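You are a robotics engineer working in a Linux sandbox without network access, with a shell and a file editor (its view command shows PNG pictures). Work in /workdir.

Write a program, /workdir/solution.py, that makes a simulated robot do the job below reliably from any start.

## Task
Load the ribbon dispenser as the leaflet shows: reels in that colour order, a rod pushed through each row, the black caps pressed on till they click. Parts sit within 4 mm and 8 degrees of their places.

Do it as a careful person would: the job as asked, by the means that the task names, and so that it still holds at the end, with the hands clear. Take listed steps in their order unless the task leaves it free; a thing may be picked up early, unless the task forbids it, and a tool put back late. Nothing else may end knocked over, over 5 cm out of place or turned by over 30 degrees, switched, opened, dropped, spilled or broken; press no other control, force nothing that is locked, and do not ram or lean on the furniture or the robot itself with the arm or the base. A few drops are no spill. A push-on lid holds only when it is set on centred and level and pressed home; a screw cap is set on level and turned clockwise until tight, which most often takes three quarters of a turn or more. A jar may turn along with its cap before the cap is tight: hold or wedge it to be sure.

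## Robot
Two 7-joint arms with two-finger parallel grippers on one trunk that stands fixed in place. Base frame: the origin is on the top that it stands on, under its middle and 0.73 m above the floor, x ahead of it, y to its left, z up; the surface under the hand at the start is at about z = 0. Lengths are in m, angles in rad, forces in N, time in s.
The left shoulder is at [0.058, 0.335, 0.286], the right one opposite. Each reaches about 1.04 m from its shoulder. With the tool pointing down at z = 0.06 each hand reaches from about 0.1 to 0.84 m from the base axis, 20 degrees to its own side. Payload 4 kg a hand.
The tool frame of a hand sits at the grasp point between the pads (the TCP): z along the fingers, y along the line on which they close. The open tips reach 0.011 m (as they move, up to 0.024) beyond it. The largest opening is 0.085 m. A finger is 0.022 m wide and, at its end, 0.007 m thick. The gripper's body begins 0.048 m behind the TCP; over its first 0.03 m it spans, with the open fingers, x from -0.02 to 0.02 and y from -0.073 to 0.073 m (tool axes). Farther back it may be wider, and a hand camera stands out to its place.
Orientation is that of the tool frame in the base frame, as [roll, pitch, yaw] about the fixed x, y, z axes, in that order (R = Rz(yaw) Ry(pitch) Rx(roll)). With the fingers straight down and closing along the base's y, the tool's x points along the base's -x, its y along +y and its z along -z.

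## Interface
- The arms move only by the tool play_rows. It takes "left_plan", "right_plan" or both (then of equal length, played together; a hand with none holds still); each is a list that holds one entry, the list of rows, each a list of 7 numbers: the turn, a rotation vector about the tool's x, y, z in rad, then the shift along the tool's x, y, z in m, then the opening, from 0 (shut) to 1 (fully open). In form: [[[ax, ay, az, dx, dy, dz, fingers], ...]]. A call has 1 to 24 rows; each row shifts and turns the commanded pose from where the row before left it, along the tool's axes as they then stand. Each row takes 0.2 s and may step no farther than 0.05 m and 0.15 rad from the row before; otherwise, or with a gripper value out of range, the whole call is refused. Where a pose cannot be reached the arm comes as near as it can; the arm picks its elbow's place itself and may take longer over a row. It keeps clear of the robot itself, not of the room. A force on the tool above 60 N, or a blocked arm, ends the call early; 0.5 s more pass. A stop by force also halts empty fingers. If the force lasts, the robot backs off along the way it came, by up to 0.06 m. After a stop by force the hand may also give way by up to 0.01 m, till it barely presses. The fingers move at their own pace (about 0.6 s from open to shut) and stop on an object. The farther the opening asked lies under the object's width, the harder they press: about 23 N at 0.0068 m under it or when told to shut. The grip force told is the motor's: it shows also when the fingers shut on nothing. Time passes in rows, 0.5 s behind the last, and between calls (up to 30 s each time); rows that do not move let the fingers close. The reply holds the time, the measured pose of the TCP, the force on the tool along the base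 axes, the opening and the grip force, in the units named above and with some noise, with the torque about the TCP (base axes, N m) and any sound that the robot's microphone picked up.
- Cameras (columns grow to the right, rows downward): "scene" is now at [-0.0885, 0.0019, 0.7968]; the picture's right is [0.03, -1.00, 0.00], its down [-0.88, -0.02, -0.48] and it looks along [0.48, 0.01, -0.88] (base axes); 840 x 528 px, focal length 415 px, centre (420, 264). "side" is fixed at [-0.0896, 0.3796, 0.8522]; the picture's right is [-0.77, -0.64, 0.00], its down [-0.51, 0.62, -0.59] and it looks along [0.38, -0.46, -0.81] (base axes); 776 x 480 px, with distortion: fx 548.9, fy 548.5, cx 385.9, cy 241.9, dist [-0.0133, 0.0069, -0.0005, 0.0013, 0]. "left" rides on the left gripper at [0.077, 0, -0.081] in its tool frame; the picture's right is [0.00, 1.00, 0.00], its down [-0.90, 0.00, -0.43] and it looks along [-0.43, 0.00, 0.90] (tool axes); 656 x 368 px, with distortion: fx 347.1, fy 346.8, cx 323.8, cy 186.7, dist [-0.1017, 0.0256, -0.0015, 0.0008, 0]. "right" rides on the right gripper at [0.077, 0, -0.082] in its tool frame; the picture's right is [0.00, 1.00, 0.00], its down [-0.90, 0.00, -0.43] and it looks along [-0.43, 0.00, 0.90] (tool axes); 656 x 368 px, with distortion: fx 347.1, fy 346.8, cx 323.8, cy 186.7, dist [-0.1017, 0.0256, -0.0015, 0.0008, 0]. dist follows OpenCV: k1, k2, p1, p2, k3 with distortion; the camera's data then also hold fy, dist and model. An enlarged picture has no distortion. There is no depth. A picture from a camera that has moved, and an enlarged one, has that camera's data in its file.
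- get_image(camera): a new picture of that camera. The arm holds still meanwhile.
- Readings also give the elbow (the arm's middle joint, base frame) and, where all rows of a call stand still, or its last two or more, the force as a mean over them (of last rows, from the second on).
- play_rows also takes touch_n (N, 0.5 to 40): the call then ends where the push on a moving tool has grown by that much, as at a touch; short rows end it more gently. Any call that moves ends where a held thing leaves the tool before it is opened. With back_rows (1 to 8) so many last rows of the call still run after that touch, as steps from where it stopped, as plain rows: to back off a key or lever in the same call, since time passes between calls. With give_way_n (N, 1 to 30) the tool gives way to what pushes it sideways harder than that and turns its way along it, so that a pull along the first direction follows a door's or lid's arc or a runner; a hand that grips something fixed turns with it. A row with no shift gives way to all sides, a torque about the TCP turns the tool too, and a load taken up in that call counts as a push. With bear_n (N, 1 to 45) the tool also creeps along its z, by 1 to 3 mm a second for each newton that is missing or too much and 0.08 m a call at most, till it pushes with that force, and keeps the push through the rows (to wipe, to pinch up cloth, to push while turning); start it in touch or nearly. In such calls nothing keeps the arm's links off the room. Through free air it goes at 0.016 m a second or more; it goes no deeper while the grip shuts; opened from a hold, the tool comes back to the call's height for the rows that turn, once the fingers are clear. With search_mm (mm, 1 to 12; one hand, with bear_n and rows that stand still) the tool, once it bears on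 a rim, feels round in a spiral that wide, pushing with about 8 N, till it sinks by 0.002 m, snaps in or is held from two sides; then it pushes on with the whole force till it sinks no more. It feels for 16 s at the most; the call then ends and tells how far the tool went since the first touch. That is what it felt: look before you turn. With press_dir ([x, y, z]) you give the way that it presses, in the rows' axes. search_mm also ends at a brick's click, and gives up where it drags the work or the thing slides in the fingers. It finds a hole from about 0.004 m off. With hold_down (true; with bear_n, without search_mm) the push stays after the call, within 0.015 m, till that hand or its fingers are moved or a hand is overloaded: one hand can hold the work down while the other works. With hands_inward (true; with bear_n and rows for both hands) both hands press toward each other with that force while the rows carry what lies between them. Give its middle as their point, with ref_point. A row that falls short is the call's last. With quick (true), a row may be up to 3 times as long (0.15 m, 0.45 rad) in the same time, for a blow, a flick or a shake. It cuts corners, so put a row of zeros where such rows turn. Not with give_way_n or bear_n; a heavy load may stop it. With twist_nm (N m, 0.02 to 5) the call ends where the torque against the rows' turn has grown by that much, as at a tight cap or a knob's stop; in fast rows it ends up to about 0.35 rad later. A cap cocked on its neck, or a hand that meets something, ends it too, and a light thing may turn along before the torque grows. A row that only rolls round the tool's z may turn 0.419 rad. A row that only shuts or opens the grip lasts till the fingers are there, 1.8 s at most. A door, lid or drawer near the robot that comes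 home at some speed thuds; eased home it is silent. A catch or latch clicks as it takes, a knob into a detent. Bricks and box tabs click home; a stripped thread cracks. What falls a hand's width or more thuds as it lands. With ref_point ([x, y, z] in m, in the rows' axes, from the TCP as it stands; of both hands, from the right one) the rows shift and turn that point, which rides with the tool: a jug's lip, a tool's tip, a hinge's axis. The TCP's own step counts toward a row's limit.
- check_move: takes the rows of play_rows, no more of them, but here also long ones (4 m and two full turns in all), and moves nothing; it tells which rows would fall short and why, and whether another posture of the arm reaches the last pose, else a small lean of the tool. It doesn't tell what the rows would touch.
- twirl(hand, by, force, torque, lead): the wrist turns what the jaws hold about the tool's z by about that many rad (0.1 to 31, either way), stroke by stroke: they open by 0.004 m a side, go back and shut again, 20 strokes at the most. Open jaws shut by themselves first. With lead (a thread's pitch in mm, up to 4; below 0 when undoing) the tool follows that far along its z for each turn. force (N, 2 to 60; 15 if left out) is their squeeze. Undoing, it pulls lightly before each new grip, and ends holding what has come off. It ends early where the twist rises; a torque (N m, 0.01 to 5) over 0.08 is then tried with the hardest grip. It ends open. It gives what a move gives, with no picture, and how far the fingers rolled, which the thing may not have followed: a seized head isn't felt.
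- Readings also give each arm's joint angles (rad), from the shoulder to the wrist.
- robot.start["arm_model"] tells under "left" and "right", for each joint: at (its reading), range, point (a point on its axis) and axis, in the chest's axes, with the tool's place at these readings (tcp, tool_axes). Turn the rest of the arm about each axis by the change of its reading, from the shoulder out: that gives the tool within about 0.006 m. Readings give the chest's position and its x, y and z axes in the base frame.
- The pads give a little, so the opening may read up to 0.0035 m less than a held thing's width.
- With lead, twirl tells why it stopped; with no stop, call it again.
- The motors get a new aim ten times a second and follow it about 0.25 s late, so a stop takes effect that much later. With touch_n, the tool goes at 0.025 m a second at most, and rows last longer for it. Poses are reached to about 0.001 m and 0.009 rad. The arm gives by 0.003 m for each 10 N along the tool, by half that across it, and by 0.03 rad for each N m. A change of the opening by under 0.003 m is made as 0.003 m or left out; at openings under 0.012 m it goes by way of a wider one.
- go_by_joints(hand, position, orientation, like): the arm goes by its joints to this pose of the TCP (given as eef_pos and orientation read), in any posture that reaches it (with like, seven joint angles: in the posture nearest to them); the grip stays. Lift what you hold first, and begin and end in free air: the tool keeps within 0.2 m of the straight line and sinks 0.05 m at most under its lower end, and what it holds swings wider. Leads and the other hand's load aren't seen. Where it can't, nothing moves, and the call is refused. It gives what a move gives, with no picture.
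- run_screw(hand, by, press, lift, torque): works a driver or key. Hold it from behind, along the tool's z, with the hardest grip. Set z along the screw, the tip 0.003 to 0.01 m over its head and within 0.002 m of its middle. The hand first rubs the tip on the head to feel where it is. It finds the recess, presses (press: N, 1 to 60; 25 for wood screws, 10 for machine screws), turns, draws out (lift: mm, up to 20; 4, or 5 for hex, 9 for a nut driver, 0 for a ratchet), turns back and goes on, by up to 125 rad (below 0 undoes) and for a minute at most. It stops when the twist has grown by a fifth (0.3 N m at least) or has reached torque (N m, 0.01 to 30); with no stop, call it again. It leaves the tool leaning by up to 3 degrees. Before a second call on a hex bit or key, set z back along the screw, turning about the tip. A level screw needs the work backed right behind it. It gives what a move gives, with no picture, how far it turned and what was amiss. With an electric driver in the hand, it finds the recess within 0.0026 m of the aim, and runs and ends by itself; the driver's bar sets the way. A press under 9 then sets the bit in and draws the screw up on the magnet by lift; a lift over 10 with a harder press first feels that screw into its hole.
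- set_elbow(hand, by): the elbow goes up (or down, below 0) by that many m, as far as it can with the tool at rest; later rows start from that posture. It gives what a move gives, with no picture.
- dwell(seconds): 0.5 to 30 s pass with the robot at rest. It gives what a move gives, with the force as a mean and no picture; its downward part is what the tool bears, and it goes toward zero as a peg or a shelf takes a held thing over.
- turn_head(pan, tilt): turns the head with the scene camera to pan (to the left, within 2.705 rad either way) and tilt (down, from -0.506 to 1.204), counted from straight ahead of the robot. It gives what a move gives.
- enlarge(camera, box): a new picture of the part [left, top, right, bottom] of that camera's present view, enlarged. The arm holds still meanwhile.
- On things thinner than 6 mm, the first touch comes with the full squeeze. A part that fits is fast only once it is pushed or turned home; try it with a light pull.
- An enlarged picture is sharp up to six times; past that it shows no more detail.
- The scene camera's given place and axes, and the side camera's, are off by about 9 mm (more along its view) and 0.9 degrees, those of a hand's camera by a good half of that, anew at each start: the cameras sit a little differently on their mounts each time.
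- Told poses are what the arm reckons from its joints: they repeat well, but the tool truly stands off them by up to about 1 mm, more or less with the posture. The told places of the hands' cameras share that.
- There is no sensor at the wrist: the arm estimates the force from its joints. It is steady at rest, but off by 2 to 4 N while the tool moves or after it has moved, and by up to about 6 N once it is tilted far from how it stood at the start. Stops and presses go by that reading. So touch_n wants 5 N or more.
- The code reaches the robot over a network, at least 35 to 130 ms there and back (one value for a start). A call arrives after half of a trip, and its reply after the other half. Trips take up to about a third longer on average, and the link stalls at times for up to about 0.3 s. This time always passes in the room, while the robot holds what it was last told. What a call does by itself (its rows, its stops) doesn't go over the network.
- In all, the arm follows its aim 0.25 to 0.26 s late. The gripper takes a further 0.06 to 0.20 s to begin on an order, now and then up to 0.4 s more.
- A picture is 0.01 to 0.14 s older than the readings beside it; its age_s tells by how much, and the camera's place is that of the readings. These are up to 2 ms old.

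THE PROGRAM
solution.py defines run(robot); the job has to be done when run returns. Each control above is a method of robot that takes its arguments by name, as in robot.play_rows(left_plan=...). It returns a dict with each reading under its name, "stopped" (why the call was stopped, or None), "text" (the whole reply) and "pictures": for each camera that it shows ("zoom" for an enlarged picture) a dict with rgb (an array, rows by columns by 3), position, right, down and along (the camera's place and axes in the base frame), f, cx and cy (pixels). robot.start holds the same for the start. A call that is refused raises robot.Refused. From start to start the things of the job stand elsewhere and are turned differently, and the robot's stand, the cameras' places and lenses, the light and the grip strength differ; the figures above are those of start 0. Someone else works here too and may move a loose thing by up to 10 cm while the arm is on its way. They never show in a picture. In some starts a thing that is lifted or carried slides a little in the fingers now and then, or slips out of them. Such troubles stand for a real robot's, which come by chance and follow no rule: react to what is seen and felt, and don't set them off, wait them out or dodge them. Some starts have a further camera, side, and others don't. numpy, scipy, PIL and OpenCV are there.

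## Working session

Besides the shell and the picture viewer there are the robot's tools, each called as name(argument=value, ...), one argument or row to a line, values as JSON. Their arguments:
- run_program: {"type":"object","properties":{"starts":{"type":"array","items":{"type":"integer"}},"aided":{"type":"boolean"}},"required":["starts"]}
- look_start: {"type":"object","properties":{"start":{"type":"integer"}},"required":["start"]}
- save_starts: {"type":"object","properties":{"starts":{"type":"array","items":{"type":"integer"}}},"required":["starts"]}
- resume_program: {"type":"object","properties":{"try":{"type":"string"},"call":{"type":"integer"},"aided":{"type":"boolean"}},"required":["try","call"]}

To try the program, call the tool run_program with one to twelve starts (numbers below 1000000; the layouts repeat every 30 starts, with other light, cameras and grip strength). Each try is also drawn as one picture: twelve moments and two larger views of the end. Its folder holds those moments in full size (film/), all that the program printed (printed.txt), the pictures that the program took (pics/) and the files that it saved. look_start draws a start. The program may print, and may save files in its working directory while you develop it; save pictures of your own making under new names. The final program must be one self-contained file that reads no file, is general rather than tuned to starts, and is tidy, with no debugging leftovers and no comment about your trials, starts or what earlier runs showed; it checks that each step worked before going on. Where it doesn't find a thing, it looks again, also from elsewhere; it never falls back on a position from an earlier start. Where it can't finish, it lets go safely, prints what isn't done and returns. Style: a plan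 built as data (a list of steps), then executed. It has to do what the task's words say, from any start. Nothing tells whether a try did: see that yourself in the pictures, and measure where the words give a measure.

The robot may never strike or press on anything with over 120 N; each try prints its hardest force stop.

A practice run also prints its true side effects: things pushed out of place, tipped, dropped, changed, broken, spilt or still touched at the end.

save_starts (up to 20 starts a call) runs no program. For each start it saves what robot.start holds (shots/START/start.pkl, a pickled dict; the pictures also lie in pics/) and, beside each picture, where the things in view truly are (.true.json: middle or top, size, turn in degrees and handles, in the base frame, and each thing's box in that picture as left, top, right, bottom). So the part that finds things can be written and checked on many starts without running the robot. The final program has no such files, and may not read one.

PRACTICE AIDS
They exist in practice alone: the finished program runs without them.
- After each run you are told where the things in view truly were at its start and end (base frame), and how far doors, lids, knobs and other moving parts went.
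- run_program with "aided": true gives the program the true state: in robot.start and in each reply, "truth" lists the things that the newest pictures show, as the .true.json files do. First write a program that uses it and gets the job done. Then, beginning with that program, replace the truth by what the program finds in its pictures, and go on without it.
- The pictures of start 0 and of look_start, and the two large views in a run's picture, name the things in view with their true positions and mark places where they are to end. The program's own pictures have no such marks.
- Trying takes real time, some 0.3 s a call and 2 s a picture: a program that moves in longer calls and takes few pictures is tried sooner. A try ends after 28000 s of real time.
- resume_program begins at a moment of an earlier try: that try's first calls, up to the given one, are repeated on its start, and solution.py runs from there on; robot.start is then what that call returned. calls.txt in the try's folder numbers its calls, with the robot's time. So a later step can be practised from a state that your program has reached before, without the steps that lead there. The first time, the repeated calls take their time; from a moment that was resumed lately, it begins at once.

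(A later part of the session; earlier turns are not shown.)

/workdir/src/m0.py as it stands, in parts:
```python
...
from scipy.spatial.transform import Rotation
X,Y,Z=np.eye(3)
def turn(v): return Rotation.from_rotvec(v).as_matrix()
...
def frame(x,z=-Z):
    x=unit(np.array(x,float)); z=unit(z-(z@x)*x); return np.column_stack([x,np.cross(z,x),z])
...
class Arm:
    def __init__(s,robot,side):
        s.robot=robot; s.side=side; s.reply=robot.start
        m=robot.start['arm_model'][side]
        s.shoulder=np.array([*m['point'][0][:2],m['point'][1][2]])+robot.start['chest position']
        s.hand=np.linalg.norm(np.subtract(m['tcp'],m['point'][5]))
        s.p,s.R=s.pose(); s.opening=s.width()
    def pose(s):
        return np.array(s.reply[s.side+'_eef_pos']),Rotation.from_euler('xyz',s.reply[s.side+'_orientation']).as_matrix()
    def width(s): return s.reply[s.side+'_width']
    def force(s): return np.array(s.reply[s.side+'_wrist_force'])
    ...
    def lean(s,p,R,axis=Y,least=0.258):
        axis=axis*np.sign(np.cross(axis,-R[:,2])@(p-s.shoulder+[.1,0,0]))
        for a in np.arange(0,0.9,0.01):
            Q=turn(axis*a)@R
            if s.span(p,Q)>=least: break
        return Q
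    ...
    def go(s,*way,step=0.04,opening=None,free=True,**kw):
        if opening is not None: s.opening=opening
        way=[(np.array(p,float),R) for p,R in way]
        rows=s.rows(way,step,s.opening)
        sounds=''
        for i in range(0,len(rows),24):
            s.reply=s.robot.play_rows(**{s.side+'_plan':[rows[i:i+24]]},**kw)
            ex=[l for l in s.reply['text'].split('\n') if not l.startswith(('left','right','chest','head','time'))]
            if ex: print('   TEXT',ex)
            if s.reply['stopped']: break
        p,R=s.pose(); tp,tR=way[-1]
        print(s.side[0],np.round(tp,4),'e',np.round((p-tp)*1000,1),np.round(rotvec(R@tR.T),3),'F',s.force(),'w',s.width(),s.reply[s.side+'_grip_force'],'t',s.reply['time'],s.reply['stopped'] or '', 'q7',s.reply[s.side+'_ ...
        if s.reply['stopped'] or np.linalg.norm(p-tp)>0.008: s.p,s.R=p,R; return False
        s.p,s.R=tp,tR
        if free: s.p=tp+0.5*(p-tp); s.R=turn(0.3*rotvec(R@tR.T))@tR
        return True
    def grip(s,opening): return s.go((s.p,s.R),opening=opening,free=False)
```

```bash
cd /workdir; d=$(ls -d runs/* | tail -1); echo $d; sed 's/ q7 .*//' $d/printed.txt | cut -c1-220 | head -150
```

```text
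runs/007_start0
r [ 0.36 -0.4   0.25] e [ 0.1  0.3 -0.1] [-0.002 -0.001 -0.002] F [0.1 0.8 0.5] w 0.0853 0.0 t 3.0 
## yellow ribbon reel
l [0.387 0.142 0.111] e [-0.1 -0.3 -0.7] [ 0.002  0.004 -0.003] F [ 1.2 -0.5  1.8] w 0.0663 0.0 t 6.3 
l [0.387 0.142 0.049] e [ 0.1 -0.4 -0.1] [ 0.002  0.004 -0.005] F [0.3 0.9 1.4] w 0.0663 0.1 t 7.8 
l [0.387  0.1418 0.0489] e [-0.4  0.1  0.2] [ 0.001 -0.003  0.003] F [-0.1  0.1  1.3] w 0.0476 22.6 t 9.5 
l [0.387 0.142 0.104] e [-0.1  0.1 -0.4] [ 0.002 -0.002  0.002] F [-0.1 -0.5  1. ] w 0.0476 22.7 t 10.7 
l [ 0.375  -0.1177  0.103 ] e [1.1 1.2 0.3] [-0.004 -0.002  0.004] F [-1.1  0.3  0.7] w 0.0476 22.4 t 13.4 
   MOVED carried yellow ribbon reel [0.387, 0.142, 0.036] [0.377, -0.116, 0.091] 5.0 90
l [ 0.375  -0.1182  0.075 ] e [ 0.1 -0.8  0.6] [-0.003 -0.001  0.003] F [-0.8 -0.7  0.6] w 0.0476 23.2 t 15.4 
l [ 0.375  -0.1182  0.053 ] e [-0.3 -0.2  1.3] [-0.002  0.     0.001] F [-0.6  1.3  3.1] w 0.0476 22.4 t 17.2 
l [ 0.375  -0.1182  0.053 ] e [-0.1 -0.4  0.1] [-0.002  0.     0.001] F [-0.1  0.8  1.2] w 0.0585 0.2 t 18.2 
l [ 0.375  -0.1182  0.108 ] e [0.3 0.3 0.3] [-0.002  0.001  0.003] F [0.6 0.2 0.9] w 0.0585 0.0 t 19.5 
   MOVED placed yellow ribbon reel [0.377, -0.116, 0.091] [0.376, -0.118, 0.042] 0.0 90
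## orange ribbon reel
l [0.292 0.09  0.111] e [ 0.1 -0.3  0.2] [ 0.002 -0.006  0.002] F [ 1.   0.5 -0.8] w 0.0663 0.1 t 21.5 
l [0.292 0.09  0.049] e [0.1 0.  0. ] [ 0.003 -0.002  0.002] F [1.4 0.4 0.9] w 0.0663 0.1 t 23.0 
l [0.2921 0.09   0.049 ] e [-0.4  0.   0.6] [ 0.003  0.004 -0.001] F [-0.6 -0.3  2.5] w 0.0476 22.7 t 24.7 
l [0.292 0.09  0.104] e [ 0.3  0.2 -0.1] [ 0.004  0.002 -0.   ] F [-0.2 -0.1  0.4] w 0.0476 23.4 t 25.9 
l [ 0.375  -0.0859  0.103 ] e [-0.7 -0.5 -0. ] [ 0.005  0.002 -0.002] F [-1.1  0.3  1.3] w 0.0476 22.6 t 27.5 
   MOVED carried orange ribbon reel [0.292, 0.09, 0.036] [0.375, -0.086, 0.09] 0.0 90
l [ 0.375  -0.0863  0.075 ] e [ 0.2 -0.2 -0.3] [0.003 0.001 0.   ] F [-0.1  0.4  1.3] w 0.0476 23.1 t 28.7 
l [ 0.375  -0.0863  0.053 ] e [ 0.3 -0.3  1.6] [-0.003  0.001  0.   ] F [0.2 0.5 4. ] w 0.0476 23.1 t 30.5 
l [ 0.375  -0.0863  0.053 ] e [ 0.3 -0.1  0.7] [-0.003  0.001  0.   ] F [0.4 0.  1.2] w 0.0588 0.1 t 31.7 
l [ 0.375  -0.0863  0.108 ] e [-0.4 -0.1  0.8] [-0.005  0.     0.   ] F [-0.4  1.1  1.1] w 0.0588 0.0 t 32.9 
   MOVED placed orange ribbon reel [0.375, -0.086, 0.09] [0.376, -0.087, 0.042] 0.0 90
## red ribbon reel
l [0.387 0.246 0.111] e [ 1.1 -0.5 -0.1] [-0.005 -0.     0.001] F [ 1.4 -0.4 -0.4] w 0.0666 0.0 t 35.5 
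l [0.387 0.246 0.049] e [ 0.5 -0.5 -0.1] [-0.004  0.002  0.001] F [-0.2  0.5  2.1] w 0.0666 0.0 t 37.0 
l [0.3872 0.2458 0.0489] e [-0.3 -0.3  0.2] [-0.003  0.007 -0.001] F [-2.1  0.4  3.1] w 0.0476 23.1 t 38.7 
l [0.387 0.246 0.104] e [0.3 0.1 0.2] [-0.002 -0.002 -0.002] F [0.8 0.2 0.5] w 0.0476 23.0 t 40.0 
l [ 0.375  -0.0541  0.103 ] e [-1.1  0.  -0.8] [-0.002 -0.001 -0.002] F [-0.3  0.3  0.4] w 0.0476 22.8 t 42.3 
   MOVED carried red ribbon reel [0.387, 0.246, 0.036] [0.374, -0.054, 0.09] -1.0 90
l [ 0.375  -0.0542  0.075 ] e [-0.3  0.3 -0.5] [ 0.001 -0.001 -0.002] F [-0.2  0.2  1.6] w 0.0476 23.0 t 43.6 
l [ 0.375  -0.0542  0.053 ] e [-0.4  0.1  1.7] [-0.001 -0.001 -0.002] F [0.9 0.5 3.7] w 0.0476 22.9 t 45.4 
l [ 0.375  -0.0542  0.053 ] e [-0.6  0.2  0.1] [-0.001 -0.001 -0.002] F [ 0.7 -0.2  1.8] w 0.0588 0.1 t 46.3 
l [ 0.375  -0.0542  0.108 ] e [-0.7 -0.   0. ] [-0.001 -0.001 -0.002] F [0.6 0.2 0.9] w 0.0588 0.1 t 47.7 
   MOVED placed red ribbon reel [0.374, -0.054, 0.09] [0.376, -0.054, 0.042] 0.0 90
## pink ribbon reel
l [0.292 0.194 0.111] e [0.2 0.5 0.7] [-0.    -0.004 -0.003] F [-0.4  0.8 -0.5] w 0.0666 0.1 t 50.2 
l [0.292 0.194 0.049] e [0.6 0.1 0. ] [ 0.002  0.001 -0.003] F [0.6 0.2 2.3] w 0.0666 0.0 t 51.7 
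l [0.2923 0.194  0.049 ] e [-0.5  0.3  0.7] [ 0.003  0.001 -0.002] F [-2.3  0.2  2.9] w 0.0476 22.3 t 53.4 
l [0.292 0.194 0.104] e [0.5 0.2 0.4] [ 0.004  0.001 -0.005] F [ 0.8 -0.2  0.7] w 0.0476 22.4 t 54.7 
l [ 0.375  -0.0223  0.103 ] e [ 0.1 -0.2 -0.7] [ 0.002  0.001 -0.002] F [-0.3 -0.8  0.9] w 0.0476 22.7 t 56.6 
   MOVED carried pink ribbon reel [0.292, 0.194, 0.036] [0.376, -0.023, 0.089] 3.0 90
l [ 0.375  -0.0218  0.075 ] e [ 0.8  0.5 -0.4] [-0.001  0.     0.   ] F [-0.6 -0.4  0.9] w 0.0476 22.9 t 57.8 
l [ 0.375  -0.0218  0.053 ] e [-0.8  0.   1.9] [0.001 0.001 0.   ] F [-1.3  0.4  3.8] w 0.0476 22.6 t 59.6 
l [ 0.375  -0.0218  0.053 ] e [0.1 0.2 0.4] [0.001 0.001 0.   ] F [-1.   0.1  0.9] w 0.0588 0.0 t 60.6 
l [ 0.375  -0.0218  0.108 ] e [-0.7  0.   0.3] [0.001 0.001 0.   ] F [0.4 1.1 2.3] w 0.0588 0.0 t 61.9 
   MOVED placed pink ribbon reel [0.376, -0.023, 0.089] [0.376, -0.022, 0.042] 0.0 90
## purple ribbon reel
l [0.387 0.194 0.111] e [-0.5  0.5  0. ] [-0.004  0.002 -0.   ] F [0.8 0.3 1.4] w 0.0666 0.1 t 63.8 
l [0.387 0.194 0.049] e [0.2 0.2 0.2] [ 0.002 -0.002 -0.   ] F [0.5 0.1 1.4] w 0.0666 0.1 t 65.3 
l [0.3871 0.1941 0.0491] e [-0.3  0.2  0.2] [ 0.001  0.001 -0.   ] F [0.8 0.6 0.8] w 0.0476 22.3 t 67.2 
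l [0.387 0.194 0.104] e [-0.1 -0.1 -0.1] [ 0.002  0.001 -0.   ] F [ 0.6  0.1 -0.7] w 0.0476 22.6 t 68.4 
l [ 0.295  -0.1177  0.103 ] e [ 0.4  0.6 -0.1] [-0.004  0.     0.002] F [ 1.1  1.1 -0.4] w 0.0476 22.2 t 71.5 
   MOVED carried purple ribbon reel [0.387, 0.194, 0.036] [0.296, -0.118, 0.09] 5.0 90
l [ 0.295  -0.1168  0.075 ] e [0.6 0.1 0. ] [-0.003  0.     0.001] F [1.4 0.9 1.2] w 0.0476 22.8 t 73.5 
   TEXT ["stopped in row 6 (left hand): the force on the tool changed by as much as was asked; the commanded pose now lies on the row's line, as far along as the tool got"]
l [ 0.295  -0.1168  0.053 ] e [0.6 0.1 1.6] [-0.003  0.     0.001] F [0.8 1.4 2. ] w 0.0476 22.8 t 75.6 stopped in row 6 (left hand): the force on the tool changed by as much as was asked; the commanded pose now lies on 
l [ 0.2956 -0.1167  0.0546] e [0.2 0.  0. ] [ 0.006  0.    -0.   ] F [0.3 0.9 0.7] w 0.0588 0.0 t 76.7 
l [ 0.2956 -0.1167  0.1096] e [0.  0.  0.3] [ 0.001 -0.002  0.001] F [ 0.4  0.4 -0.6] w 0.0588 0.0 t 77.9 
   MOVED placed purple ribbon reel [0.296, -0.118, 0.09] [0.296, -0.117, 0.042] 0.0 90
## blue ribbon reel
l [0.292 0.142 0.111] e [0.1 0.8 1.6] [ 0.003 -0.004 -0.   ] F [1.1 0.  0.6] w 0.0666 0.2 t 80.1 
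l [0.292 0.142 0.049] e [ 0.   0.3 -0.6] [ 0.005 -0.002  0.002] F [0.9 0.3 1.3] w 0.0663 0.0 t 81.7 
l [0.292  0.1422 0.0487] e [-0.4  0.3  1. ] [ 0.005  0.004 -0.001] F [-1.7 -0.7  1.2] w 0.0476 22.8 t 83.3 
l [0.292 0.142 0.104] e [ 0.7 -0.5  0.7] [ 0.005  0.001 -0.   ] F [0.3 0.3 1.3] w 0.0476 23.3 t 84.7 
l [ 0.295  -0.0859  0.103 ] e [-0.5  0.2 -0.4] [0.002 0.001 0.002] F [0.6 0.4 0. ] w 0.0476 22.7 t 86.6 
   MOVED carried blue ribbon reel [0.292, 0.142, 0.036] [0.295, -0.086, 0.09] 3.0 90
l [ 0.295  -0.0856  0.075 ] e [-0.5  0.  -0.4] [ 0.001  0.    -0.001] F [0.4 0.4 0.5] w 0.0476 23.5 t 87.9 
l [ 0.295  -0.0856  0.053 ] e [-0.4  0.3  1.6] [0.002 0.    0.001] F [-0.6  0.4  4.5] w 0.0476 22.5 t 89.6 
l [ 0.295  -0.0856  0.053 ] e [-0.5  0.3  1.6] [0.001 0.    0.001] F [-0.1 -0.5  0.8] w 0.0585 0.0 t 91.2 
l [ 0.295  -0.0856  0.108 ] e [-0.7  0.7 -0.3] [0.001 0.    0.001] F [0.4 0.1 1. ] w 0.0585 0.1 t 93.2 
   MOVED placed blue ribbon reel [0.295, -0.086, 0.09] [0.296, -0.086, 0.042] 0.0 90
## teal ribbon reel
l [0.387 0.09  0.111] e [-0.1 -0.3  0. ] [-0.     0.001  0.002] F [0.3 0.6 1.3] w 0.0663 0.0 t 95.0 
l [0.387 0.09  0.049] e [-0.1  0.  -0.3] [0.002 0.002 0.002] F [-1.5  0.9  2. ] w 0.0663 0.0 t 96.5 
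l [0.387  0.09   0.0488] e [-0.4 -0.4  0.2] [ 0.001  0.003 -0.006] F [-0.4  1.   2. ] w 0.0476 22.6 t 98.2 
l [0.387 0.09  0.104] e [-0.2 -0.4  0.3] [ 0.     0.001 -0.003] F [1.  0.1 0.6] w 0.0476 22.6 t 99.4 
l [ 0.295  -0.0541  0.103 ] e [-0.9 -0.3 -0.1] [ 0.004 -0.001 -0.003] F [0.4 1.4 0.7] w 0.0476 22.6 t 101.0 
   MOVED carried teal ribbon reel [0.387, 0.09, 0.036] [0.295, -0.054, 0.09] 0.0 90
l [ 0.295  -0.0545  0.075 ] e [-0.4  0.1 -0.2] [ 0.001 -0.    -0.004] F [0.2 0.8 0.1] w 0.0476 23.0 t 102.3 
   TEXT ["stopped in row 6 (left hand): the force on the tool changed by as much as was asked; the commanded pose now lies on the row's line, as far along as the tool got"]
l [ 0.295  -0.0545  0.053 ] e [-0.5  0.3  1.8] [ 0.001 -0.    -0.004] F [ 0.7 -0.3  2.2] w 0.0476 22.7 t 104.4 stopped in row 6 (left hand): the force on the tool changed by as much as was asked; the commanded pose now l
l [ 0.2945 -0.0542  0.0548] e [ 0.   0.  -0.1] [0. 0. 0.] F [ 0.7 -0.2  1.6] w 0.0588 0.0 t 105.4 
l [ 0.2945 -0.0542  0.1098] e [ 0.1 -0.2  0.1] [-0.003 -0.001  0.005] F [ 0.6  0.  -0.3] w 0.0588 0.1 t 106.6 
   MOVED placed teal ribbon reel [0.295, -0.054, 0.09] [0.296, -0.054, 0.042] 0.0 90
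## green ribbon reel
l [0.292 0.246 0.111] e [-0.9  0.1 -0.7] [-0.004 -0.002  0.004] F [0.4 0.5 0.2] w 0.0666 0.1 t 109.0 
l [0.2921 0.246  0.049 ] e [-0.5 -0.7 -0.1] [-0.002 -0.001  0.004] F [0.5 0.1 0.4] w 0.0666 0.1 t 110.7 
l [0.2919 0.2456 0.0489] e [-0.3 -0.2  0.3] [-0.001 -0.001  0.003] F [-0.6  0.1  4.1] w 0.0476 22.5 t 112.3 
l [0.2921 0.246  0.104 ] e [ 0.9 -0.4 -0.3] [-0.002 -0.001  0.004] F [ 1.4 -0.2 -1.8] w 0.0476 22.8 t 113.5 
l [ 0.295  -0.0223  0.103 ] e [-0.6  0.2 -0.4] [-0.006  0.    -0.004] F [0.1 0.3 0.4] w 0.0476 22.2 t 115.6 
   MOVED carried green ribbon reel [0.292, 0.246, 0.036] [0.295, -0.021, 0.09] 3.0 90
l [ 0.295  -0.0234  0.075 ] e [-0.1  0.1 -0.1] [ 0.004 -0.001 -0.002] F [-0.5  1.4  0.7] w 0.0476 22.6 t 116.9 
   TEXT ["stopped in row 6 (left hand): the force on the tool changed by as much as was asked; the commanded pose now lies on the row's line, as far along as the tool got"]
l [ 0.295  -0.0234  0.053 ] e [-0.6  0.1  1.9] [ 0.004 -0.001 -0.002] F [-0.4  1.6  2.1] w 0.0476 22.8 t 118.9 stopped in row 6 (left hand): the force on the tool changed by as much as was asked; the commanded pose now l
l [ 0.2944 -0.0233  0.0549] e [-0.1  0.1 -0.1] [0. 0. 0.] F [-0.5  1.5  1.3] w 0.0588 0.1 t 119.9 
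l [ 0.2944 -0.0233  0.1099] e [0.3 0.5 0. ] [-0.002  0.001  0.006] F [0.4 1.  1.2] w 0.0588 0.0 t 121.2 
   MOVED placed green ribbon reel [0.295, -0.021, 0.09] [0.296, -0.023, 0.042] 0.0 90
l [0.36 0.18 0.15] e [-0.5  0.1 -0.8] [-0.002  0.002  0.004] F [-0.2 -0.5  1. ] w 0.0588 0.1 t 123.2 
## wooden rod0
r [ 0.253  -0.263   0.1173] e [-0.9  0.5 -0.7] [-0.002 -0.001  0.001] F [ 0.4 -0.9  2.3] w 0.0241 0.2 t 125.2 
r [ 0.263  -0.2661  0.0854] e [ 0.4 -0.1 -0.1] [-0.001 -0.004 -0.002] F [-0.5  2.   1.8] w 0.0241 0.1 t 127.2 
r [ 0.2562 -0.264   0.046 ] e [-0.2 -1.   0.1] [-0.001 -0.002 -0.002] F [1.1 1.  1.4] w 0.0241 0.0 t 129.3 
r [ 0.2561 -0.2645  0.0461] e [-0.2 -0.5  0.1] [-0.003 -0.002 -0.001] F [1.  0.9 1.5] w 0.0082 22.8 t 130.3 
r [ 0.2562 -0.264   0.086 ] e [ 0.1 -0.2  0.5] [-0.001  0.001 -0.002] F [ 1.7 -1.4  0.4] w 0.0082 22.7 t 131.3 
   MOVED lifted wooden rod0 [0.253, -0.288, 0.026] [0.253, -0.287, 0.066] -169.0 87
r [ 0.375  -0.2215  0.061 ] e [0.4 0.  0.6] [0.005 0.    0.002] F [1.7 1.1 2.6] w 0.0082 22.6 t 132.9 
   MOVED carried wooden rod0 [0.253, -0.287, 0.066] [0.376, -0.245, 0.042] -179.0 90
r [ 0.375 -0.157  0.061] e [ 0.   0.5 -0.4] [-0.005  0.002  0.002] F [ 0.  -1.   0.9] w 0.0082 22.3 t 136.2 
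r [ 0.375 -0.157  0.061] e [ 0.1  0.5 -0.5] [-0.005  0.002  0.002] F [ 0.1 -1.   1.1] w 0.0245 0.2 t 137.2 
   MOVED part wooden rod0 [0.376, -0.245, 0.042] [0.375, -0.181, 0.036] -161.0 82
   MOVED part orange ribbon reel [0.376, -0.086, 0.042] [0.375, -0.084, 0.044] 49.0 95
r [ 0.375 -0.157  0.091] e [-0.4  0.2 -0.1] [-0.003 -0.001  0.002] F [0.9 1.1 0.9] w 0.0245 0.1 t 138.2 
r [ 0.375  -0.2635  0.088 ] e [-0.8 -0.2  0.1] [0.002 0.002 0.001] F [0.4 1.  1.4] w 0.0405 0.1 t 139.7 
r [ 0.375  -0.2635  0.058 ] e [ 0.1  0.4 -0.3] [-0.     0.004  0.001] F [0.6 0.2 0.9] w 0.0405 0.0 t 141.2 
r [ 0.375  -0.2633  0.0578] e [0.3 0.2 0.2] [-0.     0.003  0.001] F [0.7 0.  1.4] w 0.0 16.1 t 142.4 
   TEXT ["stopped in row 12 (right hand): the force on the tool changed by as much as was asked; the commanded pose now lies on the row's line, as far along as the tool got"]
r [ 0.375  -0.1535  0.058 ] e [  0.6 -60.5   1.1] [0.002 0.002 0.001] F [-0.5  1.   3.1] w 0.0 13.5 t 145.4 stopped in row 12 (right hand): the force on the tool changed by as much as was asked; the commanded pose now li
r [ 0.3756 -0.214   0.0591] e [ 0.1  0.  -1.1] [-0.002  0.002  0.   ] F [0.  1.3 1.8] w 0.036 0.1 t 146.9 
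r [ 0.3756 -0.214   0.1191] e [ 0.4  0.2 -0.5] [0.002 0.002 0.001] F [ 1.6 -0.2 -1.2] w 0.036 0.0 t 148.0 
## wooden rod1
r [ 0.211  -0.263   0.1173] e [-0.9  0.8 -0.3] [-0.004 -0.008 -0.003] F [1.3 0.3 0.7] w 0.0241 0.1 t 149.6 
r [ 0.2296 -0.2659  0.0832] e [ 0.   0.4 -1.6] [-0.007  0.005 -0.005] F [ 0.4 -0.2  1.6] w 0.0241 0.0 t 150.7 
r [ 0.217  -0.264   0.0453] e [-0.1 -0.4  0.3] [-0.006  0.003 -0.004] F [2.  0.  0.2] w 0.0241 0.1 t 152.8 
r [ 0.2169 -0.2642  0.0455] e [ 0.5 -0.   0.2] [-0.    -0.     0.002] F [ 1.8  0.2 -0.1] w 0.0082 22.7 t 154.0 
r [ 0.217  -0.264   0.0853] e [-0.4  0.7  0.4] [-0.001  0.001  0.003] F [ 0.7  0.6 -0.6] w 0.0082 22.3 t 155.0 
   MOVED lifted wooden rod1 [0.211, -0.288, 0.026] [0.211, -0.287, 0.066] -169.0 87
r [ 0.295  -0.2215  0.061 ] e [0.1 0.3 0.2] [-0.    -0.004 -0.002] F [ 1.3 -0.1 -0.5] w 0.0082 22.6 t 156.6 
   MOVED carried wooden rod1 [0.211, -0.287, 0.066] [0.295, -0.246, 0.042] 180.0 90
r [ 0.295 -0.157  0.061] e [ 0.1 -0.4 -0.5] [-0.    -0.002 -0.002] F [-0.2 -1.   1.3] w 0.0082 22.6 t 159.9 
r [ 0.295 -0.157  0.061] e [ 0.1 -0.5 -0.5] [-0.    -0.002 -0.002] F [-0.2 -1.2  1.4] w 0.0235 0.1 t 160.9 
   MOVED part blue ribbon reel [0.296, -0.086, 0.042] [0.295, -0.084, 0.044] 31.0 95
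   MOVED part purple ribbon reel [0.296, -0.117, 0.042] [0.295, -0.119, 0.043] -33.0 86
   MOVED part wooden rod1 [0.295, -0.246, 0.042] [0.295, -0.182, 0.035] -171.0 82
r [ 0.295 -0.157  0.091] e [-0.1 -0.7  0.2] [-0.    -0.004 -0.002] F [-0.5  0.4 -0.1] w 0.0235 0.2 t 161.8 
r [ 0.2952 -0.2635  0.088 ] e [-0.3 -0.5  0.4] [ 0.001 -0.004 -0.002] F [1.  0.  0.8] w 0.0405 0.2 t 163.1 
r [ 0.2952 -0.2635  0.058 ] e [-0.2  0.  -0.6] [-0.002 -0.001 -0.002] F [ 0.3 -0.4  1.3] w 0.0405 0.0 t 164.5 
r [ 0.2951 -0.2635  0.0577] e [ 0.1 -0.1  0.6] [-0.001 -0.003 -0.001] F [ 0.2 -0.4  0.2] w 0.0 15.9 t 165.7 
   TEXT ["stopped in row 12 (right hand): the force on the tool changed by as much as was asked; the commanded pose now lies on the row's line, as far along as the tool got"]
r [ 0.2952 -0.1535  0.058 ] e [  0.4 -63.6   1. ] [-0.    -0.003 -0.002] F [ 1.5 -0.2  2.6] w 0.0 15.5 t 168.6 stopped in row 12 (right hand): the force on the tool changed by as much as was asked; the commanded pose now
r [ 0.2956 -0.2171  0.059 ] e [-0.1 -0.2 -1.3] [0. 0. 0.] F [ 1.1 -0.4  1. ] w 0.036 0.1 t 169.8 
r [ 0.2956 -0.2171  0.119 ] e [ 0.1 -0.4 -0.8] [-0.     0.004  0.007] F [ 1.2 -0.6  0.4] w 0.036 0.1 t 170.8 
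r [ 0.335 -0.22   0.12 ] e [ 0.4  0.2 -1.3] [0.    0.003 0.006] F [-0.5  0.1  0.5] w 0.036 0.1 t 174.1 
```

```bash
cd /workdir; sed -i "s/^        print(s.side\[0\]/        if VERB or (s.reply['stopped'] and 'touch_n' not in kw) or (not s.reply['stopped'] and np.linalg.norm(p-tp)>0.008): print(s.side[0]/; s/s.reply\['stopped'\] or ''/(s.reply['stopped'] or '')[:14]/; s/^X,Y,Z=np.eye(3)/X,Y,Z=np.eye(3); VERB=0/; s/'head','time'))\]/'head','time')) and 'as much as was asked' not in l]/" src/m0.py
cat src/m0.py > solution.py; cat >> solution.py <<'E'
def run(robot):
    global VERB
    L=Arm(robot,'left'); Rt=Arm(robot,'right')
    known={}; cur=['']
    def truth(r,tag):
        for t in r['truth']:
            k=t['name']
            if 'rod' in k or 'cap' in k:
                c=[n for n in known if n.startswith(k)]
                d=[np.linalg.norm(np.subtract(known[n]['centre'],t['centre'])) for n in c]
                k=k+str(len(c)) if len(c)<2 and (not c or min(d)>.005) else (cur[0] if cur[0] in c and min(d)>.004 else c[int(np.argmin(d))])
            if k in known and np.linalg.norm(np.subtract(known[k]['centre'],t['centre']))>0.0025 and (k!=cur[0] or tag=='over' or VERB): print('   MOVED',tag,k,known[k]['centre'],t['centre'],t['yaw'],t['tilt'],'t',L.reply['time'],Rt.reply['time'])
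            known[k]=t
    def look(cam,tag): truth(robot.get_image(camera=cam),tag)
    truth(robot.start,'start')
    C=lambda n: np.array(known[n]['centre'])
    def inhand(a,n,exp):
        p,R=a.pose(); d=R.T@(C(n)-p)-exp
        if np.linalg.norm(d)>.0025 or abs(known[n]['tilt']-90)>2: print('   SLID',n,np.round(d*1000,1),known[n]['tilt'],a.width())
    D=C('ribbon dispenser')*[1,1,0]
    A=frame(-Y);B=frame(Y)
    Rt.go(([.36,-.40,.25],frame([-1,1,0])))
    order=['yellow','orange','red','pink','purple','blue','teal','green']
    for i,n in enumerate(order):
        n+=' ribbon reel'; cur[0]=n
        c=C(n); p=c+.075*Z; L.go((p,L.lean(p,A)),opening=.066)
        look('left','over'); c=C(n)
        R=L.lean(c+.013*Z,A); g=c-.013*R[:,2]
        L.go((g+.05*Z,R),(g,R),step=.02); L.grip(0); L.go((g+.055*Z,R),step=.02)
        t=D+[.04 if i<4 else -.04,(i%4-1.5)*.0318,.042]
        L.go((t+.061*Z,L.lean(t+.013*Z,A))); look('left','carried')
        if L.width()<.04: look('scene','lost'); print('LOST',n,known[n]); continue
        inhand(L,n,[0,0,.013])
        t[1]+=L.pose()[0][1]-C(n)[1]; t[2]+=L.pose()[0][2]-C(n)[2]-.013
        R=L.R
        for dy in [0,1,-1,2,-2,.5,-.5,1.5,-1.5]:
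            q=t+dy*.001*Y-.013*R[:,2]
            L.go((q+.02*Z,R),step=.01)
            L.go((q-.002*Z,R),step=.004,touch_n=6,free=False)
            if L.pose()[0][2]<q[2]+.003: break
        if dy: print('dy',n,dy)
        L.grip(.058); L.go((L.p+.055*Z,R),step=.02)
    L.go(([.36,D[1]+.25,.15],A))
    look('scene','reels')
    def behind(h,gap):
        R=turn(.35*X)@B; e=h-(.024+gap)*Y-.003*Z
        R=Rt.lean(e-.024*R[:,2]-.011*R[:,0],R); return e-.024*R[:,2]-.011*R[:,0],R
    for i in range(2):
        n='wooden rod%d'%i; cur[0]=n; c=C(n)
        ax=np.array([0,np.cos(.052),np.sin(.052)]); g=c-.0085*ax
        p=g+.09*Z; Rt.go((p,Rt.lean(p,B)),opening=.02); look('right','over'); look('scene','over'); c=C(n); g=c-.0085*ax
        R=Rt.lean(g+.018*Z,frame(ax),ax); q=g-.019*R[:,2]
        Rt.go((q-.04*R[:,2],R),step=.03); Rt.go((q,R),step=.01,touch_n=8); Rt.grip(0); Rt.go((q+.04*Z,R),step=.02)
        h=D+[.04 if i==0 else -.04,-.073,.042]
        g=h-(.1+.012)*Y; R=Rt.lean(g+.019*Z,B); q=g-.019*R[:,2]
        Rt.go((q+.02*Z,R),(q,R)); look('right','carried'); look('scene','carried'); inhand(Rt,n,[.0085,0,.019])
        if Rt.width()<.004: print('LOST',n,known[n]); continue
        if not Rt.go((q+(.012+.1-.014)*Y,R),step=.005,touch_n=8,free=False): print('rod stuck',Rt.p-q)
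        Rt.grip(.02); look('right','part'); Rt.go((Rt.p+.045*Z,R))
        q,R=behind(h,.183-.086-.024+.01); Rt.go((q+.04*Z,R),opening=0); Rt.go((q,R))
        q,R=behind(h,-.005); Rt.go((q,R),step=.005,touch_n=8,free=False); look('scene','home'); print(n,np.round(C(n)-h,3),np.round(Rt.p-q,4))
        Rt.go((Rt.p-.01*Y,R),(Rt.p-.01*Y+.05*Z,R))
    for i in range(2):
        n='black end cap%d'%i; cur[0]=n; c=C(n); VERB=0
        p=c+.07*Z; L.go((p,L.lean(p,A)),opening=.034); look('left','over'); c=C(n)
        R=L.lean(c+.02*Z,A); g=c-.020*R[:,2]+.005*Y
        L.go((g+.03*Z,R)); L.go((g,R),step=.01,touch_n=8); L.grip(0); L.go((g+.06*Z,R),step=.02)
        h=D+[.04 if i==0 else -.04,.073,.0415]
        g=h+(.013+.009+.005+.006)*Y; R=L.lean(g+.02*Z,A); q=g-.020*R[:,2]
        L.go((q+.04*Z,R),(q,R)); look('left','carried'); inhand(L,n,[.005,0,.02])
        if L.width()<.01: look('scene','lost');print('LOST',n,known[n]); continue
        VERB=1
        b,Q=behind(h-.146*Y,.006); Rt.go((b+.05*Z,Q),(b,Q)); Rt.go((b+.012*Y,Q),step=.002,touch_n=7,free=False); look('scene','backed')
        L.go((q-.022*Y,R),step=.002,touch_n=8,free=False); look('left','touch')
        for k in range(5):
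            L.go((L.p-.001*Y,R),free=False); Rt.go((Rt.p+.001*Y,Q),free=False)
            if abs(L.force()[1])>35: break
        look('left','pressed'); look('scene','pressed')
        Rt.go((Rt.p-.012*Y,Q)); L.grip(.034); L.go((L.p+.01*Y,R),(L.p+.01*Y+.06*Z,R)); Rt.go((Rt.p+.06*Z,Q)); look('scene','done')
E
```

```text
(no output)
```

run_program(
  starts=[6],
  aided=true,
)

```text
start 6: the program ran to its end; ended at 216 s after 189 calls; force stops 0; side effects: none; picture: runs/008_start6/film.png
truly, at the start (base frame, m): green ribbon reel middle [0.242, 0.196, 0.036], turned 0.0 degrees; teal ribbon reel middle [0.337, 0.04, 0.036], turned 0.0 degrees; blue ribbon reel middle [0.242, 0.092, 0.036], turned 0.0 degrees; purple ribbon reel middle [0.337, 0.144, 0.036], turned 0.0 degrees; wooden rod middle [0.203, -0.338, 0.027], turned -157.0 degrees; pink ribbon reel middle [0.242, 0.144, 0.036], turned 0.0 degrees; red ribbon reel middle [0.337, 0.196, 0.036], turned 0.0 degrees; orange ribbon reel middle [0.242, 0.04, 0.036], turned 0.0 degrees; yellow ribbon reel middle [0.337, 0.092, 0.036], turned 0.0 degrees; wooden rod middle [0.161, -0.338, 0.027], turned -157.0 degrees; black end cap middle [0.172, 0.004, 0.022], turned 0.0 degrees; black end cap middle [0.172, 0.059, 0.022], turned 0.0 degrees; ribbon leaflet middle [0.547, -0.096, 0.133], turned -85.0 degrees; ribbon dispenser middle [0.285, -0.12, 0.036], turned -90.0 degrees; ribbon work board middle [0.275, -0.12, 0.013], turned -90.0 degrees
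truly, at the end (base frame, m): green ribbon reel middle [0.244, -0.072, 0.042], turned 180.0 degrees; teal ribbon reel middle [0.245, -0.104, 0.042], turned 0.0 degrees; blue ribbon reel middle [0.245, -0.136, 0.042], turned 0.0 degrees; purple ribbon reel middle [0.246, -0.168, 0.042], turned 0.0 degrees; wooden rod middle [0.325, -0.128, 0.041], turned -180.0 degrees; pink ribbon reel middle [0.325, -0.072, 0.042], turned 0.0 degrees; red ribbon reel middle [0.326, -0.104, 0.042], turned 0.0 degrees; orange ribbon reel middle [0.325, -0.136, 0.042], turned 0.0 degrees; yellow ribbon reel middle [0.326, -0.168, 0.042], turned 0.0 degrees; wooden rod middle [0.245, -0.128, 0.041], turned 180.0 degrees; black end cap middle [0.325, -0.038, 0.041], turned 0.0 degrees; black end cap middle [0.245, -0.038, 0.041], turned 0.0 degrees; ribbon dispenser middle [0.285, -0.12, 0.036], turned -90.0 degrees; ribbon work board middle [0.275, -0.12, 0.013], turned -90.0 degrees; ribbon leaflet middle [0.547, -0.096, 0.133], turned -85.0 degrees
5 -0.2416  0.0567] e [-0.4 -0.2 -0. ] [-0.002  0.006 -0.004] F [0.3 0.5 0.4] w 0.0 28.3 t 199.3  q7 1.541 el [ 0.27 -0.46  0.63]
r [ 0.2495 -0.2296  0.0567] e [ 0.  -5.3  0.2] [-0.004  0.002 -0.004] F [ 0.4 -0.7  1.2] w 0.0 28.6 t 201.2 stopped in row q7 1.522 el [ 0.27 -0.45  0.63]
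l [ 0.245  -0.036   0.0615] e [ 0.3  4.2 -0.6] [0.009 0.002 0.002] F [-1.1  1.3 -1.2] w 0.0196 38.4 t 204.3 stopped in row q7 0.019 el [0.25 0.16 0.62]
   MOVED touch black end cap1 [0.245, -0.019, 0.042] [0.246, -0.037, 0.042] -3.0 89 t 204.3 201.2
l [ 0.2453 -0.0328  0.0609] e [-0.5  1.1  1.3] [-0.007 -0.002  0.002] F [-1.5  1.8 -1.8] w 0.0196 39.2 t 205.1  q7 0.016 el [0.25 0.16 0.62]
r [ 0.2495 -0.2339  0.0569] e [ 0.2 -2.5  0.2] [-0.007 -0.001 -0.003] F [ 0.4 -2.8  0.2] w 0.0 29.1 t 205.9  q7 1.525 el [ 0.27 -0.45  0.63]
l [ 0.2453 -0.0338  0.0609] e [0.  2.4 0.6] [-0.003  0.001  0.002] F [-1.5  4.3 -2.3] w 0.0196 38.5 t 206.7  q7 0.017 el [0.25 0.16 0.62]
r [ 0.2495 -0.2329  0.0569] e [ 0.1 -2.8  0.3] [-0.007 -0.001 -0.005] F [ 0.4 -4.6  0.2] w 0.0 29.7 t 207.4  q7 1.524 el [ 0.27 -0.45  0.63]
l [ 0.2453 -0.0348  0.0609] e [-0.3  3.5  0.4] [-0.     0.     0.004] F [-2.2  6.5 -3.2] w 0.0196 39.4 t 208.2  q7 0.016 el [0.25 0.16 0.62]
r [ 0.2495 -0.2319  0.0569] e [ 0.3 -3.9  0.4] [-0.007 -0.001 -0.005] F [ 0.7 -6.3  0.1] w 0.0 28.7 t 208.9  q7 1.522 el [ 0.27 -0.45  0.63]
l [ 0.2453 -0.0358  0.0609] e [-0.4  4.7  0.2] [-0.     0.     0.004] F [-2.2  6.7 -3.1] w 0.0196 39.2 t 209.7  q7 0.016 el [0.25 0.16 0.62]
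r [ 0.2495 -0.2309  0.0569] e [ 0.6 -4.3  0.6] [-0.009 -0.    -0.005] F [ 0.8 -8.7  0.3] w 0.0 29.4 t 210.4  q7 1.518 el [ 0.27 -0.45  0.63]
l [ 0.2453 -0.0368  0.0609] e [ 0.   5.7 -0.1] [0.005 0.003 0.004] F [-2.   9.9 -2.4] w 0.0196 39.1 t 211.2  q7 0.016 el [0.25 0.16 0.62]
r [ 0.2495 -0.2299  0.0569] e [ 0.3 -5.4  0.8] [-0.01  -0.    -0.005] F [  0.6 -10.   -0.3] w 0.0 29.2 t 211.9  q7 1.517 el [ 0.27 -0.45  0.63]
r [ 0.2495 -0.2419  0.0569] e [-0.6 -1.4  0.2] [-0.001 -0.001 -0.003] F [0.7 1.1 0.3] w 0.0 28.7 t 212.8  q7 1.545 el [ 0.27 -0.46  0.63]
l [ 0.2453 -0.0368  0.0609] e [ 0.   3.1 -0.1] [-0.     0.     0.002] F [-1.4 -0.1 -1.3] w 0.0336 0.0 t 214.2  q7 0.017 el [0.25 0.16 0.62]
l [ 0.2453 -0.0268  0.1209] e [-0.5  0.7  1. ] [-0.011  0.002 -0.   ] F [ 0.5  0.4 -2.7] w 0.0336 0.1 t 215.5  q7 0.106 el [0.23 0.2  0.65]
r [ 0.2492 -0.2426  0.117 ] e [ 0.2 -0.8  0.2] [-0.007 -0.003  0.002] F [ 1.7  0.8 -1.4] w 0.0 28.2 t 216.4  q7 1.569 el [ 0.19 -0.44  0.67]
```

```bash
cd /workdir; d=$(ls -d runs/* | tail -1); echo $d; sed 's/ q7 .*//' $d/printed.txt | cut -c1-220 | head -60
```

```text
runs/008_start6
   MOVED over yellow ribbon reel [0.325, -0.168, 0.09] [0.326, -0.168, 0.042] 0.0 90 t 18.8 2.0
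   MOVED over orange ribbon reel [0.325, -0.136, 0.09] [0.326, -0.136, 0.042] 0.0 90 t 33.0 2.0
   MOVED over red ribbon reel [0.326, -0.103, 0.091] [0.326, -0.105, 0.042] 0.0 90 t 46.5 2.0
   MOVED over pink ribbon reel [0.326, -0.073, 0.09] [0.326, -0.073, 0.042] 0.0 90 t 60.3 2.0
   MOVED over purple ribbon reel [0.245, -0.168, 0.09] [0.246, -0.168, 0.042] 0.0 90 t 74.3 2.0
   MOVED over blue ribbon reel [0.246, -0.135, 0.091] [0.246, -0.137, 0.042] 0.0 90 t 89.0 2.0
   MOVED over teal ribbon reel [0.246, -0.105, 0.09] [0.246, -0.104, 0.042] 0.0 90 t 102.7 2.0
wooden rod0 [ 0.     0.068 -0.001] [ 0.0009 -0.0044 -0.001 ]
wooden rod1 [ 0.     0.068 -0.001] [ 0.0008 -0.0042 -0.0006]
r [ 0.325  -0.2416  0.0573] e [ 0.2  0.5 -0.8] [ 0.004 -0.001 -0.002] F [ 0.3  1.7 -0.8] w 0.0 28.6 t 172.7 
r [ 0.325  -0.2296  0.0573] e [-0.5 -5.3  0.3] [ 0.001 -0.001 -0.002] F [ 0.   0.2 -0.7] w 0.0 29.0 t 174.6 stopped in row
l [ 0.325  -0.036   0.0615] e [-0.3  4.4 -0.5] [ 0.009  0.006 -0.   ] F [ 0.6  1.9 -3. ] w 0.0196 38.9 t 177.7 stopped in row
   MOVED touch black end cap0 [0.326, -0.019, 0.041] [0.325, -0.036, 0.041] -2.0 90 t 177.7 174.6
l [ 0.3247 -0.0326  0.061 ] e [0.3 1.  0.7] [-0.007 -0.006 -0.   ] F [ 0.2  1.9 -1.7] w 0.0196 38.3 t 178.5 
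r [ 0.3245 -0.2339  0.0576] e [-0.2 -2.5  0.2] [-0.001 -0.001 -0.004] F [-0.2 -2.  -1.6] w 0.0 28.9 t 179.2 
l [ 0.3247 -0.0336  0.061 ] e [0.3 2.  0.3] [-0.004 -0.004 -0.   ] F [ 0.   4.6 -1.2] w 0.0196 38.4 t 180.0 
r [ 0.3245 -0.2329  0.0576] e [ 0.3 -3.2  0.5] [-0.003 -0.003 -0.005] F [-0.7 -4.1 -1.7] w 0.0 28.8 t 180.7 
l [ 0.3247 -0.0346  0.061 ] e [0.2 3.  0.2] [-0.002 -0.004 -0.   ] F [ 0.2  6.3 -0.4] w 0.0196 38.8 t 181.5 
r [ 0.3245 -0.2319  0.0576] e [ 0.4 -3.8  0.6] [-0.004 -0.003 -0.005] F [-0.7 -5.9 -1.4] w 0.0 28.8 t 182.2 
l [ 0.3247 -0.0356  0.061 ] e [ 0.   4.4 -0.1] [ 0.002 -0.002 -0.   ] F [-0.1  7.7  0.8] w 0.0196 39.0 t 183.0 
r [ 0.3245 -0.2309  0.0576] e [ 0.5 -4.9  0.7] [-0.004 -0.003 -0.005] F [-0.8 -6.4 -1.3] w 0.0 29.2 t 183.7 
l [ 0.3247 -0.0366  0.061 ] e [ 0.   5.1 -0.1] [ 0.003 -0.002 -0.   ] F [ 0.1  8.8 -0.2] w 0.0196 39.5 t 184.5 
r [ 0.3245 -0.2299  0.0576] e [ 0.5 -5.4  0.9] [-0.008 -0.003 -0.006] F [-0.3 -8.9 -1.6] w 0.0 28.6 t 185.2 
r [ 0.3245 -0.2419  0.0576] e [-0.4 -1.2  0.6] [ 0.003 -0.003 -0.003] F [-0.6  2.2 -1.4] w 0.0 28.1 t 186.1 
l [ 0.3247 -0.0366  0.061 ] e [0.4 3.1 0.2] [-0.    -0.002 -0.002] F [-1.4  1.5 -3.3] w 0.0336 0.1 t 187.5 
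l [ 0.3247 -0.0266  0.121 ] e [-0.1  0.6  0.3] [-0.012 -0.004 -0.002] F [ 0.5  0.9 -1.6] w 0.0336 0.0 t 188.8 
r [ 0.3243 -0.2425  0.1179] e [ 0.3 -0.6  0.4] [-0.004  0.002 -0.004] F [-0.2  1.3 -1.4] w 0.0 28.5 t 189.7 
   MOVED done wooden rod0 [0.325, -0.125, 0.042] [0.325, -0.128, 0.041] 180.0 90 t 188.8 189.7
r [ 0.2495 -0.2416  0.0567] e [-0.4 -0.2 -0. ] [-0.002  0.006 -0.004] F [0.3 0.5 0.4] w 0.0 28.3 t 199.3 
r [ 0.2495 -0.2296  0.0567] e [ 0.  -5.3  0.2] [-0.004  0.002 -0.004] F [ 0.4 -0.7  1.2] w 0.0 28.6 t 201.2 stopped in row
l [ 0.245  -0.036   0.0615] e [ 0.3  4.2 -0.6] [0.009 0.002 0.002] F [-1.1  1.3 -1.2] w 0.0196 38.4 t 204.3 stopped in row
   MOVED touch black end cap1 [0.245, -0.019, 0.042] [0.246, -0.037, 0.042] -3.0 89 t 204.3 201.2
l [ 0.2453 -0.0328  0.0609] e [-0.5  1.1  1.3] [-0.007 -0.002  0.002] F [-1.5  1.8 -1.8] w 0.0196 39.2 t 205.1 
r [ 0.2495 -0.2339  0.0569] e [ 0.2 -2.5  0.2] [-0.007 -0.001 -0.003] F [ 0.4 -2.8  0.2] w 0.0 29.1 t 205.9 
l [ 0.2453 -0.0338  0.0609] e [0.  2.4 0.6] [-0.003  0.001  0.002] F [-1.5  4.3 -2.3] w 0.0196 38.5 t 206.7 
r [ 0.2495 -0.2329  0.0569] e [ 0.1 -2.8  0.3] [-0.007 -0.001 -0.005] F [ 0.4 -4.6  0.2] w 0.0 29.7 t 207.4 
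l [ 0.2453 -0.0348  0.0609] e [-0.3  3.5  0.4] [-0.     0.     0.004] F [-2.2  6.5 -3.2] w 0.0196 39.4 t 208.2 
r [ 0.2495 -0.2319  0.0569] e [ 0.3 -3.9  0.4] [-0.007 -0.001 -0.005] F [ 0.7 -6.3  0.1] w 0.0 28.7 t 208.9 
l [ 0.2453 -0.0358  0.0609] e [-0.4  4.7  0.2] [-0.     0.     0.004] F [-2.2  6.7 -3.1] w 0.0196 39.2 t 209.7 
r [ 0.2495 -0.2309  0.0569] e [ 0.6 -4.3  0.6] [-0.009 -0.    -0.005] F [ 0.8 -8.7  0.3] w 0.0 29.4 t 210.4 
l [ 0.2453 -0.0368  0.0609] e [ 0.   5.7 -0.1] [0.005 0.003 0.004] F [-2.   9.9 -2.4] w 0.0196 39.1 t 211.2 
r [ 0.2495 -0.2299  0.0569] e [ 0.3 -5.4  0.8] [-0.01  -0.    -0.005] F [  0.6 -10.   -0.3] w 0.0 29.2 t 211.9 
r [ 0.2495 -0.2419  0.0569] e [-0.6 -1.4  0.2] [-0.001 -0.001 -0.003] F [0.7 1.1 0.3] w 0.0 28.7 t 212.8 
l [ 0.2453 -0.0368  0.0609] e [ 0.   3.1 -0.1] [-0.     0.     0.002] F [-1.4 -0.1 -1.3] w 0.0336 0.0 t 214.2 
l [ 0.2453 -0.0268  0.1209] e [-0.5  0.7  1. ] [-0.011  0.002 -0.   ] F [ 0.5  0.4 -2.7] w 0.0336 0.1 t 215.5 
r [ 0.2492 -0.2426  0.117 ] e [ 0.2 -0.8  0.2] [-0.007 -0.003  0.002] F [ 1.7  0.8 -1.4] w 0.0 28.2 t 216.4 
```

```bash
cd /workdir; grep -n " 17[4-8]\.[0-9] s" runs/008_start6/calls.txt; sed -i "s/m=robot.start\['arm_model'\]\[side\]/m=robot.start.get('arm_model',{}).get(side) or dict(point=[[.06,.33 if side=='left' else -.33,0],[0,0,0],0,0,0,[0,0,.3095]],tcp=[0,0,0]); print('arm_model' in robot.start)/" src/m0.py
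cat src/m0.py > solution.py; cat >> solution.py <<'E'
def run(robot):
    L=Arm(robot,'left'); Rt=Arm(robot,'right'); L.opening=0; Rt.opening=0
    def show(r):
        ex=[l for l in r['text'].split('\n') if not l.startswith(('left','right','chest','head','time'))]
        print(r['left_eef_pos'],r['left_wrist_force'],r['right_eef_pos'],r['right_wrist_force'],ex,[k for k in r if not k.startswith(('left','right','chest','head','time','text','stopped','truth','pict'))])
    def tr():
        t=robot.get_image(camera='scene')['truth']; print([(x['name'][:9],x['centre']) for x in t if x['centre'][0]>.3 and ('rod' in x['name'] or 'cap' in x['name']) or 'disp' in x['name'] or 'board' in x['name']])
    for k in range(8):
        a=[0,0,0,*(L.R.T@(-.002*Y)).tolist(),0]; b=[0,0,0,*(Rt.R.T@(.002*Y)).tolist(),0]; z=[0]*7
        r=robot.play_rows(left_plan=[[a,z,z]],right_plan=[[b,z,z]]); show(r); tr()
        if abs(r['left_wrist_force'][1])>40: break
    robot.enlarge(camera='scene',box=[400,200,560,330])
E
```

```text
139:139 174.6 s play_rows
140:140 174.6 s get_image
141:141 177.7 s play_rows
142:142 177.7 s get_image
143:143 178.5 s play_rows
```

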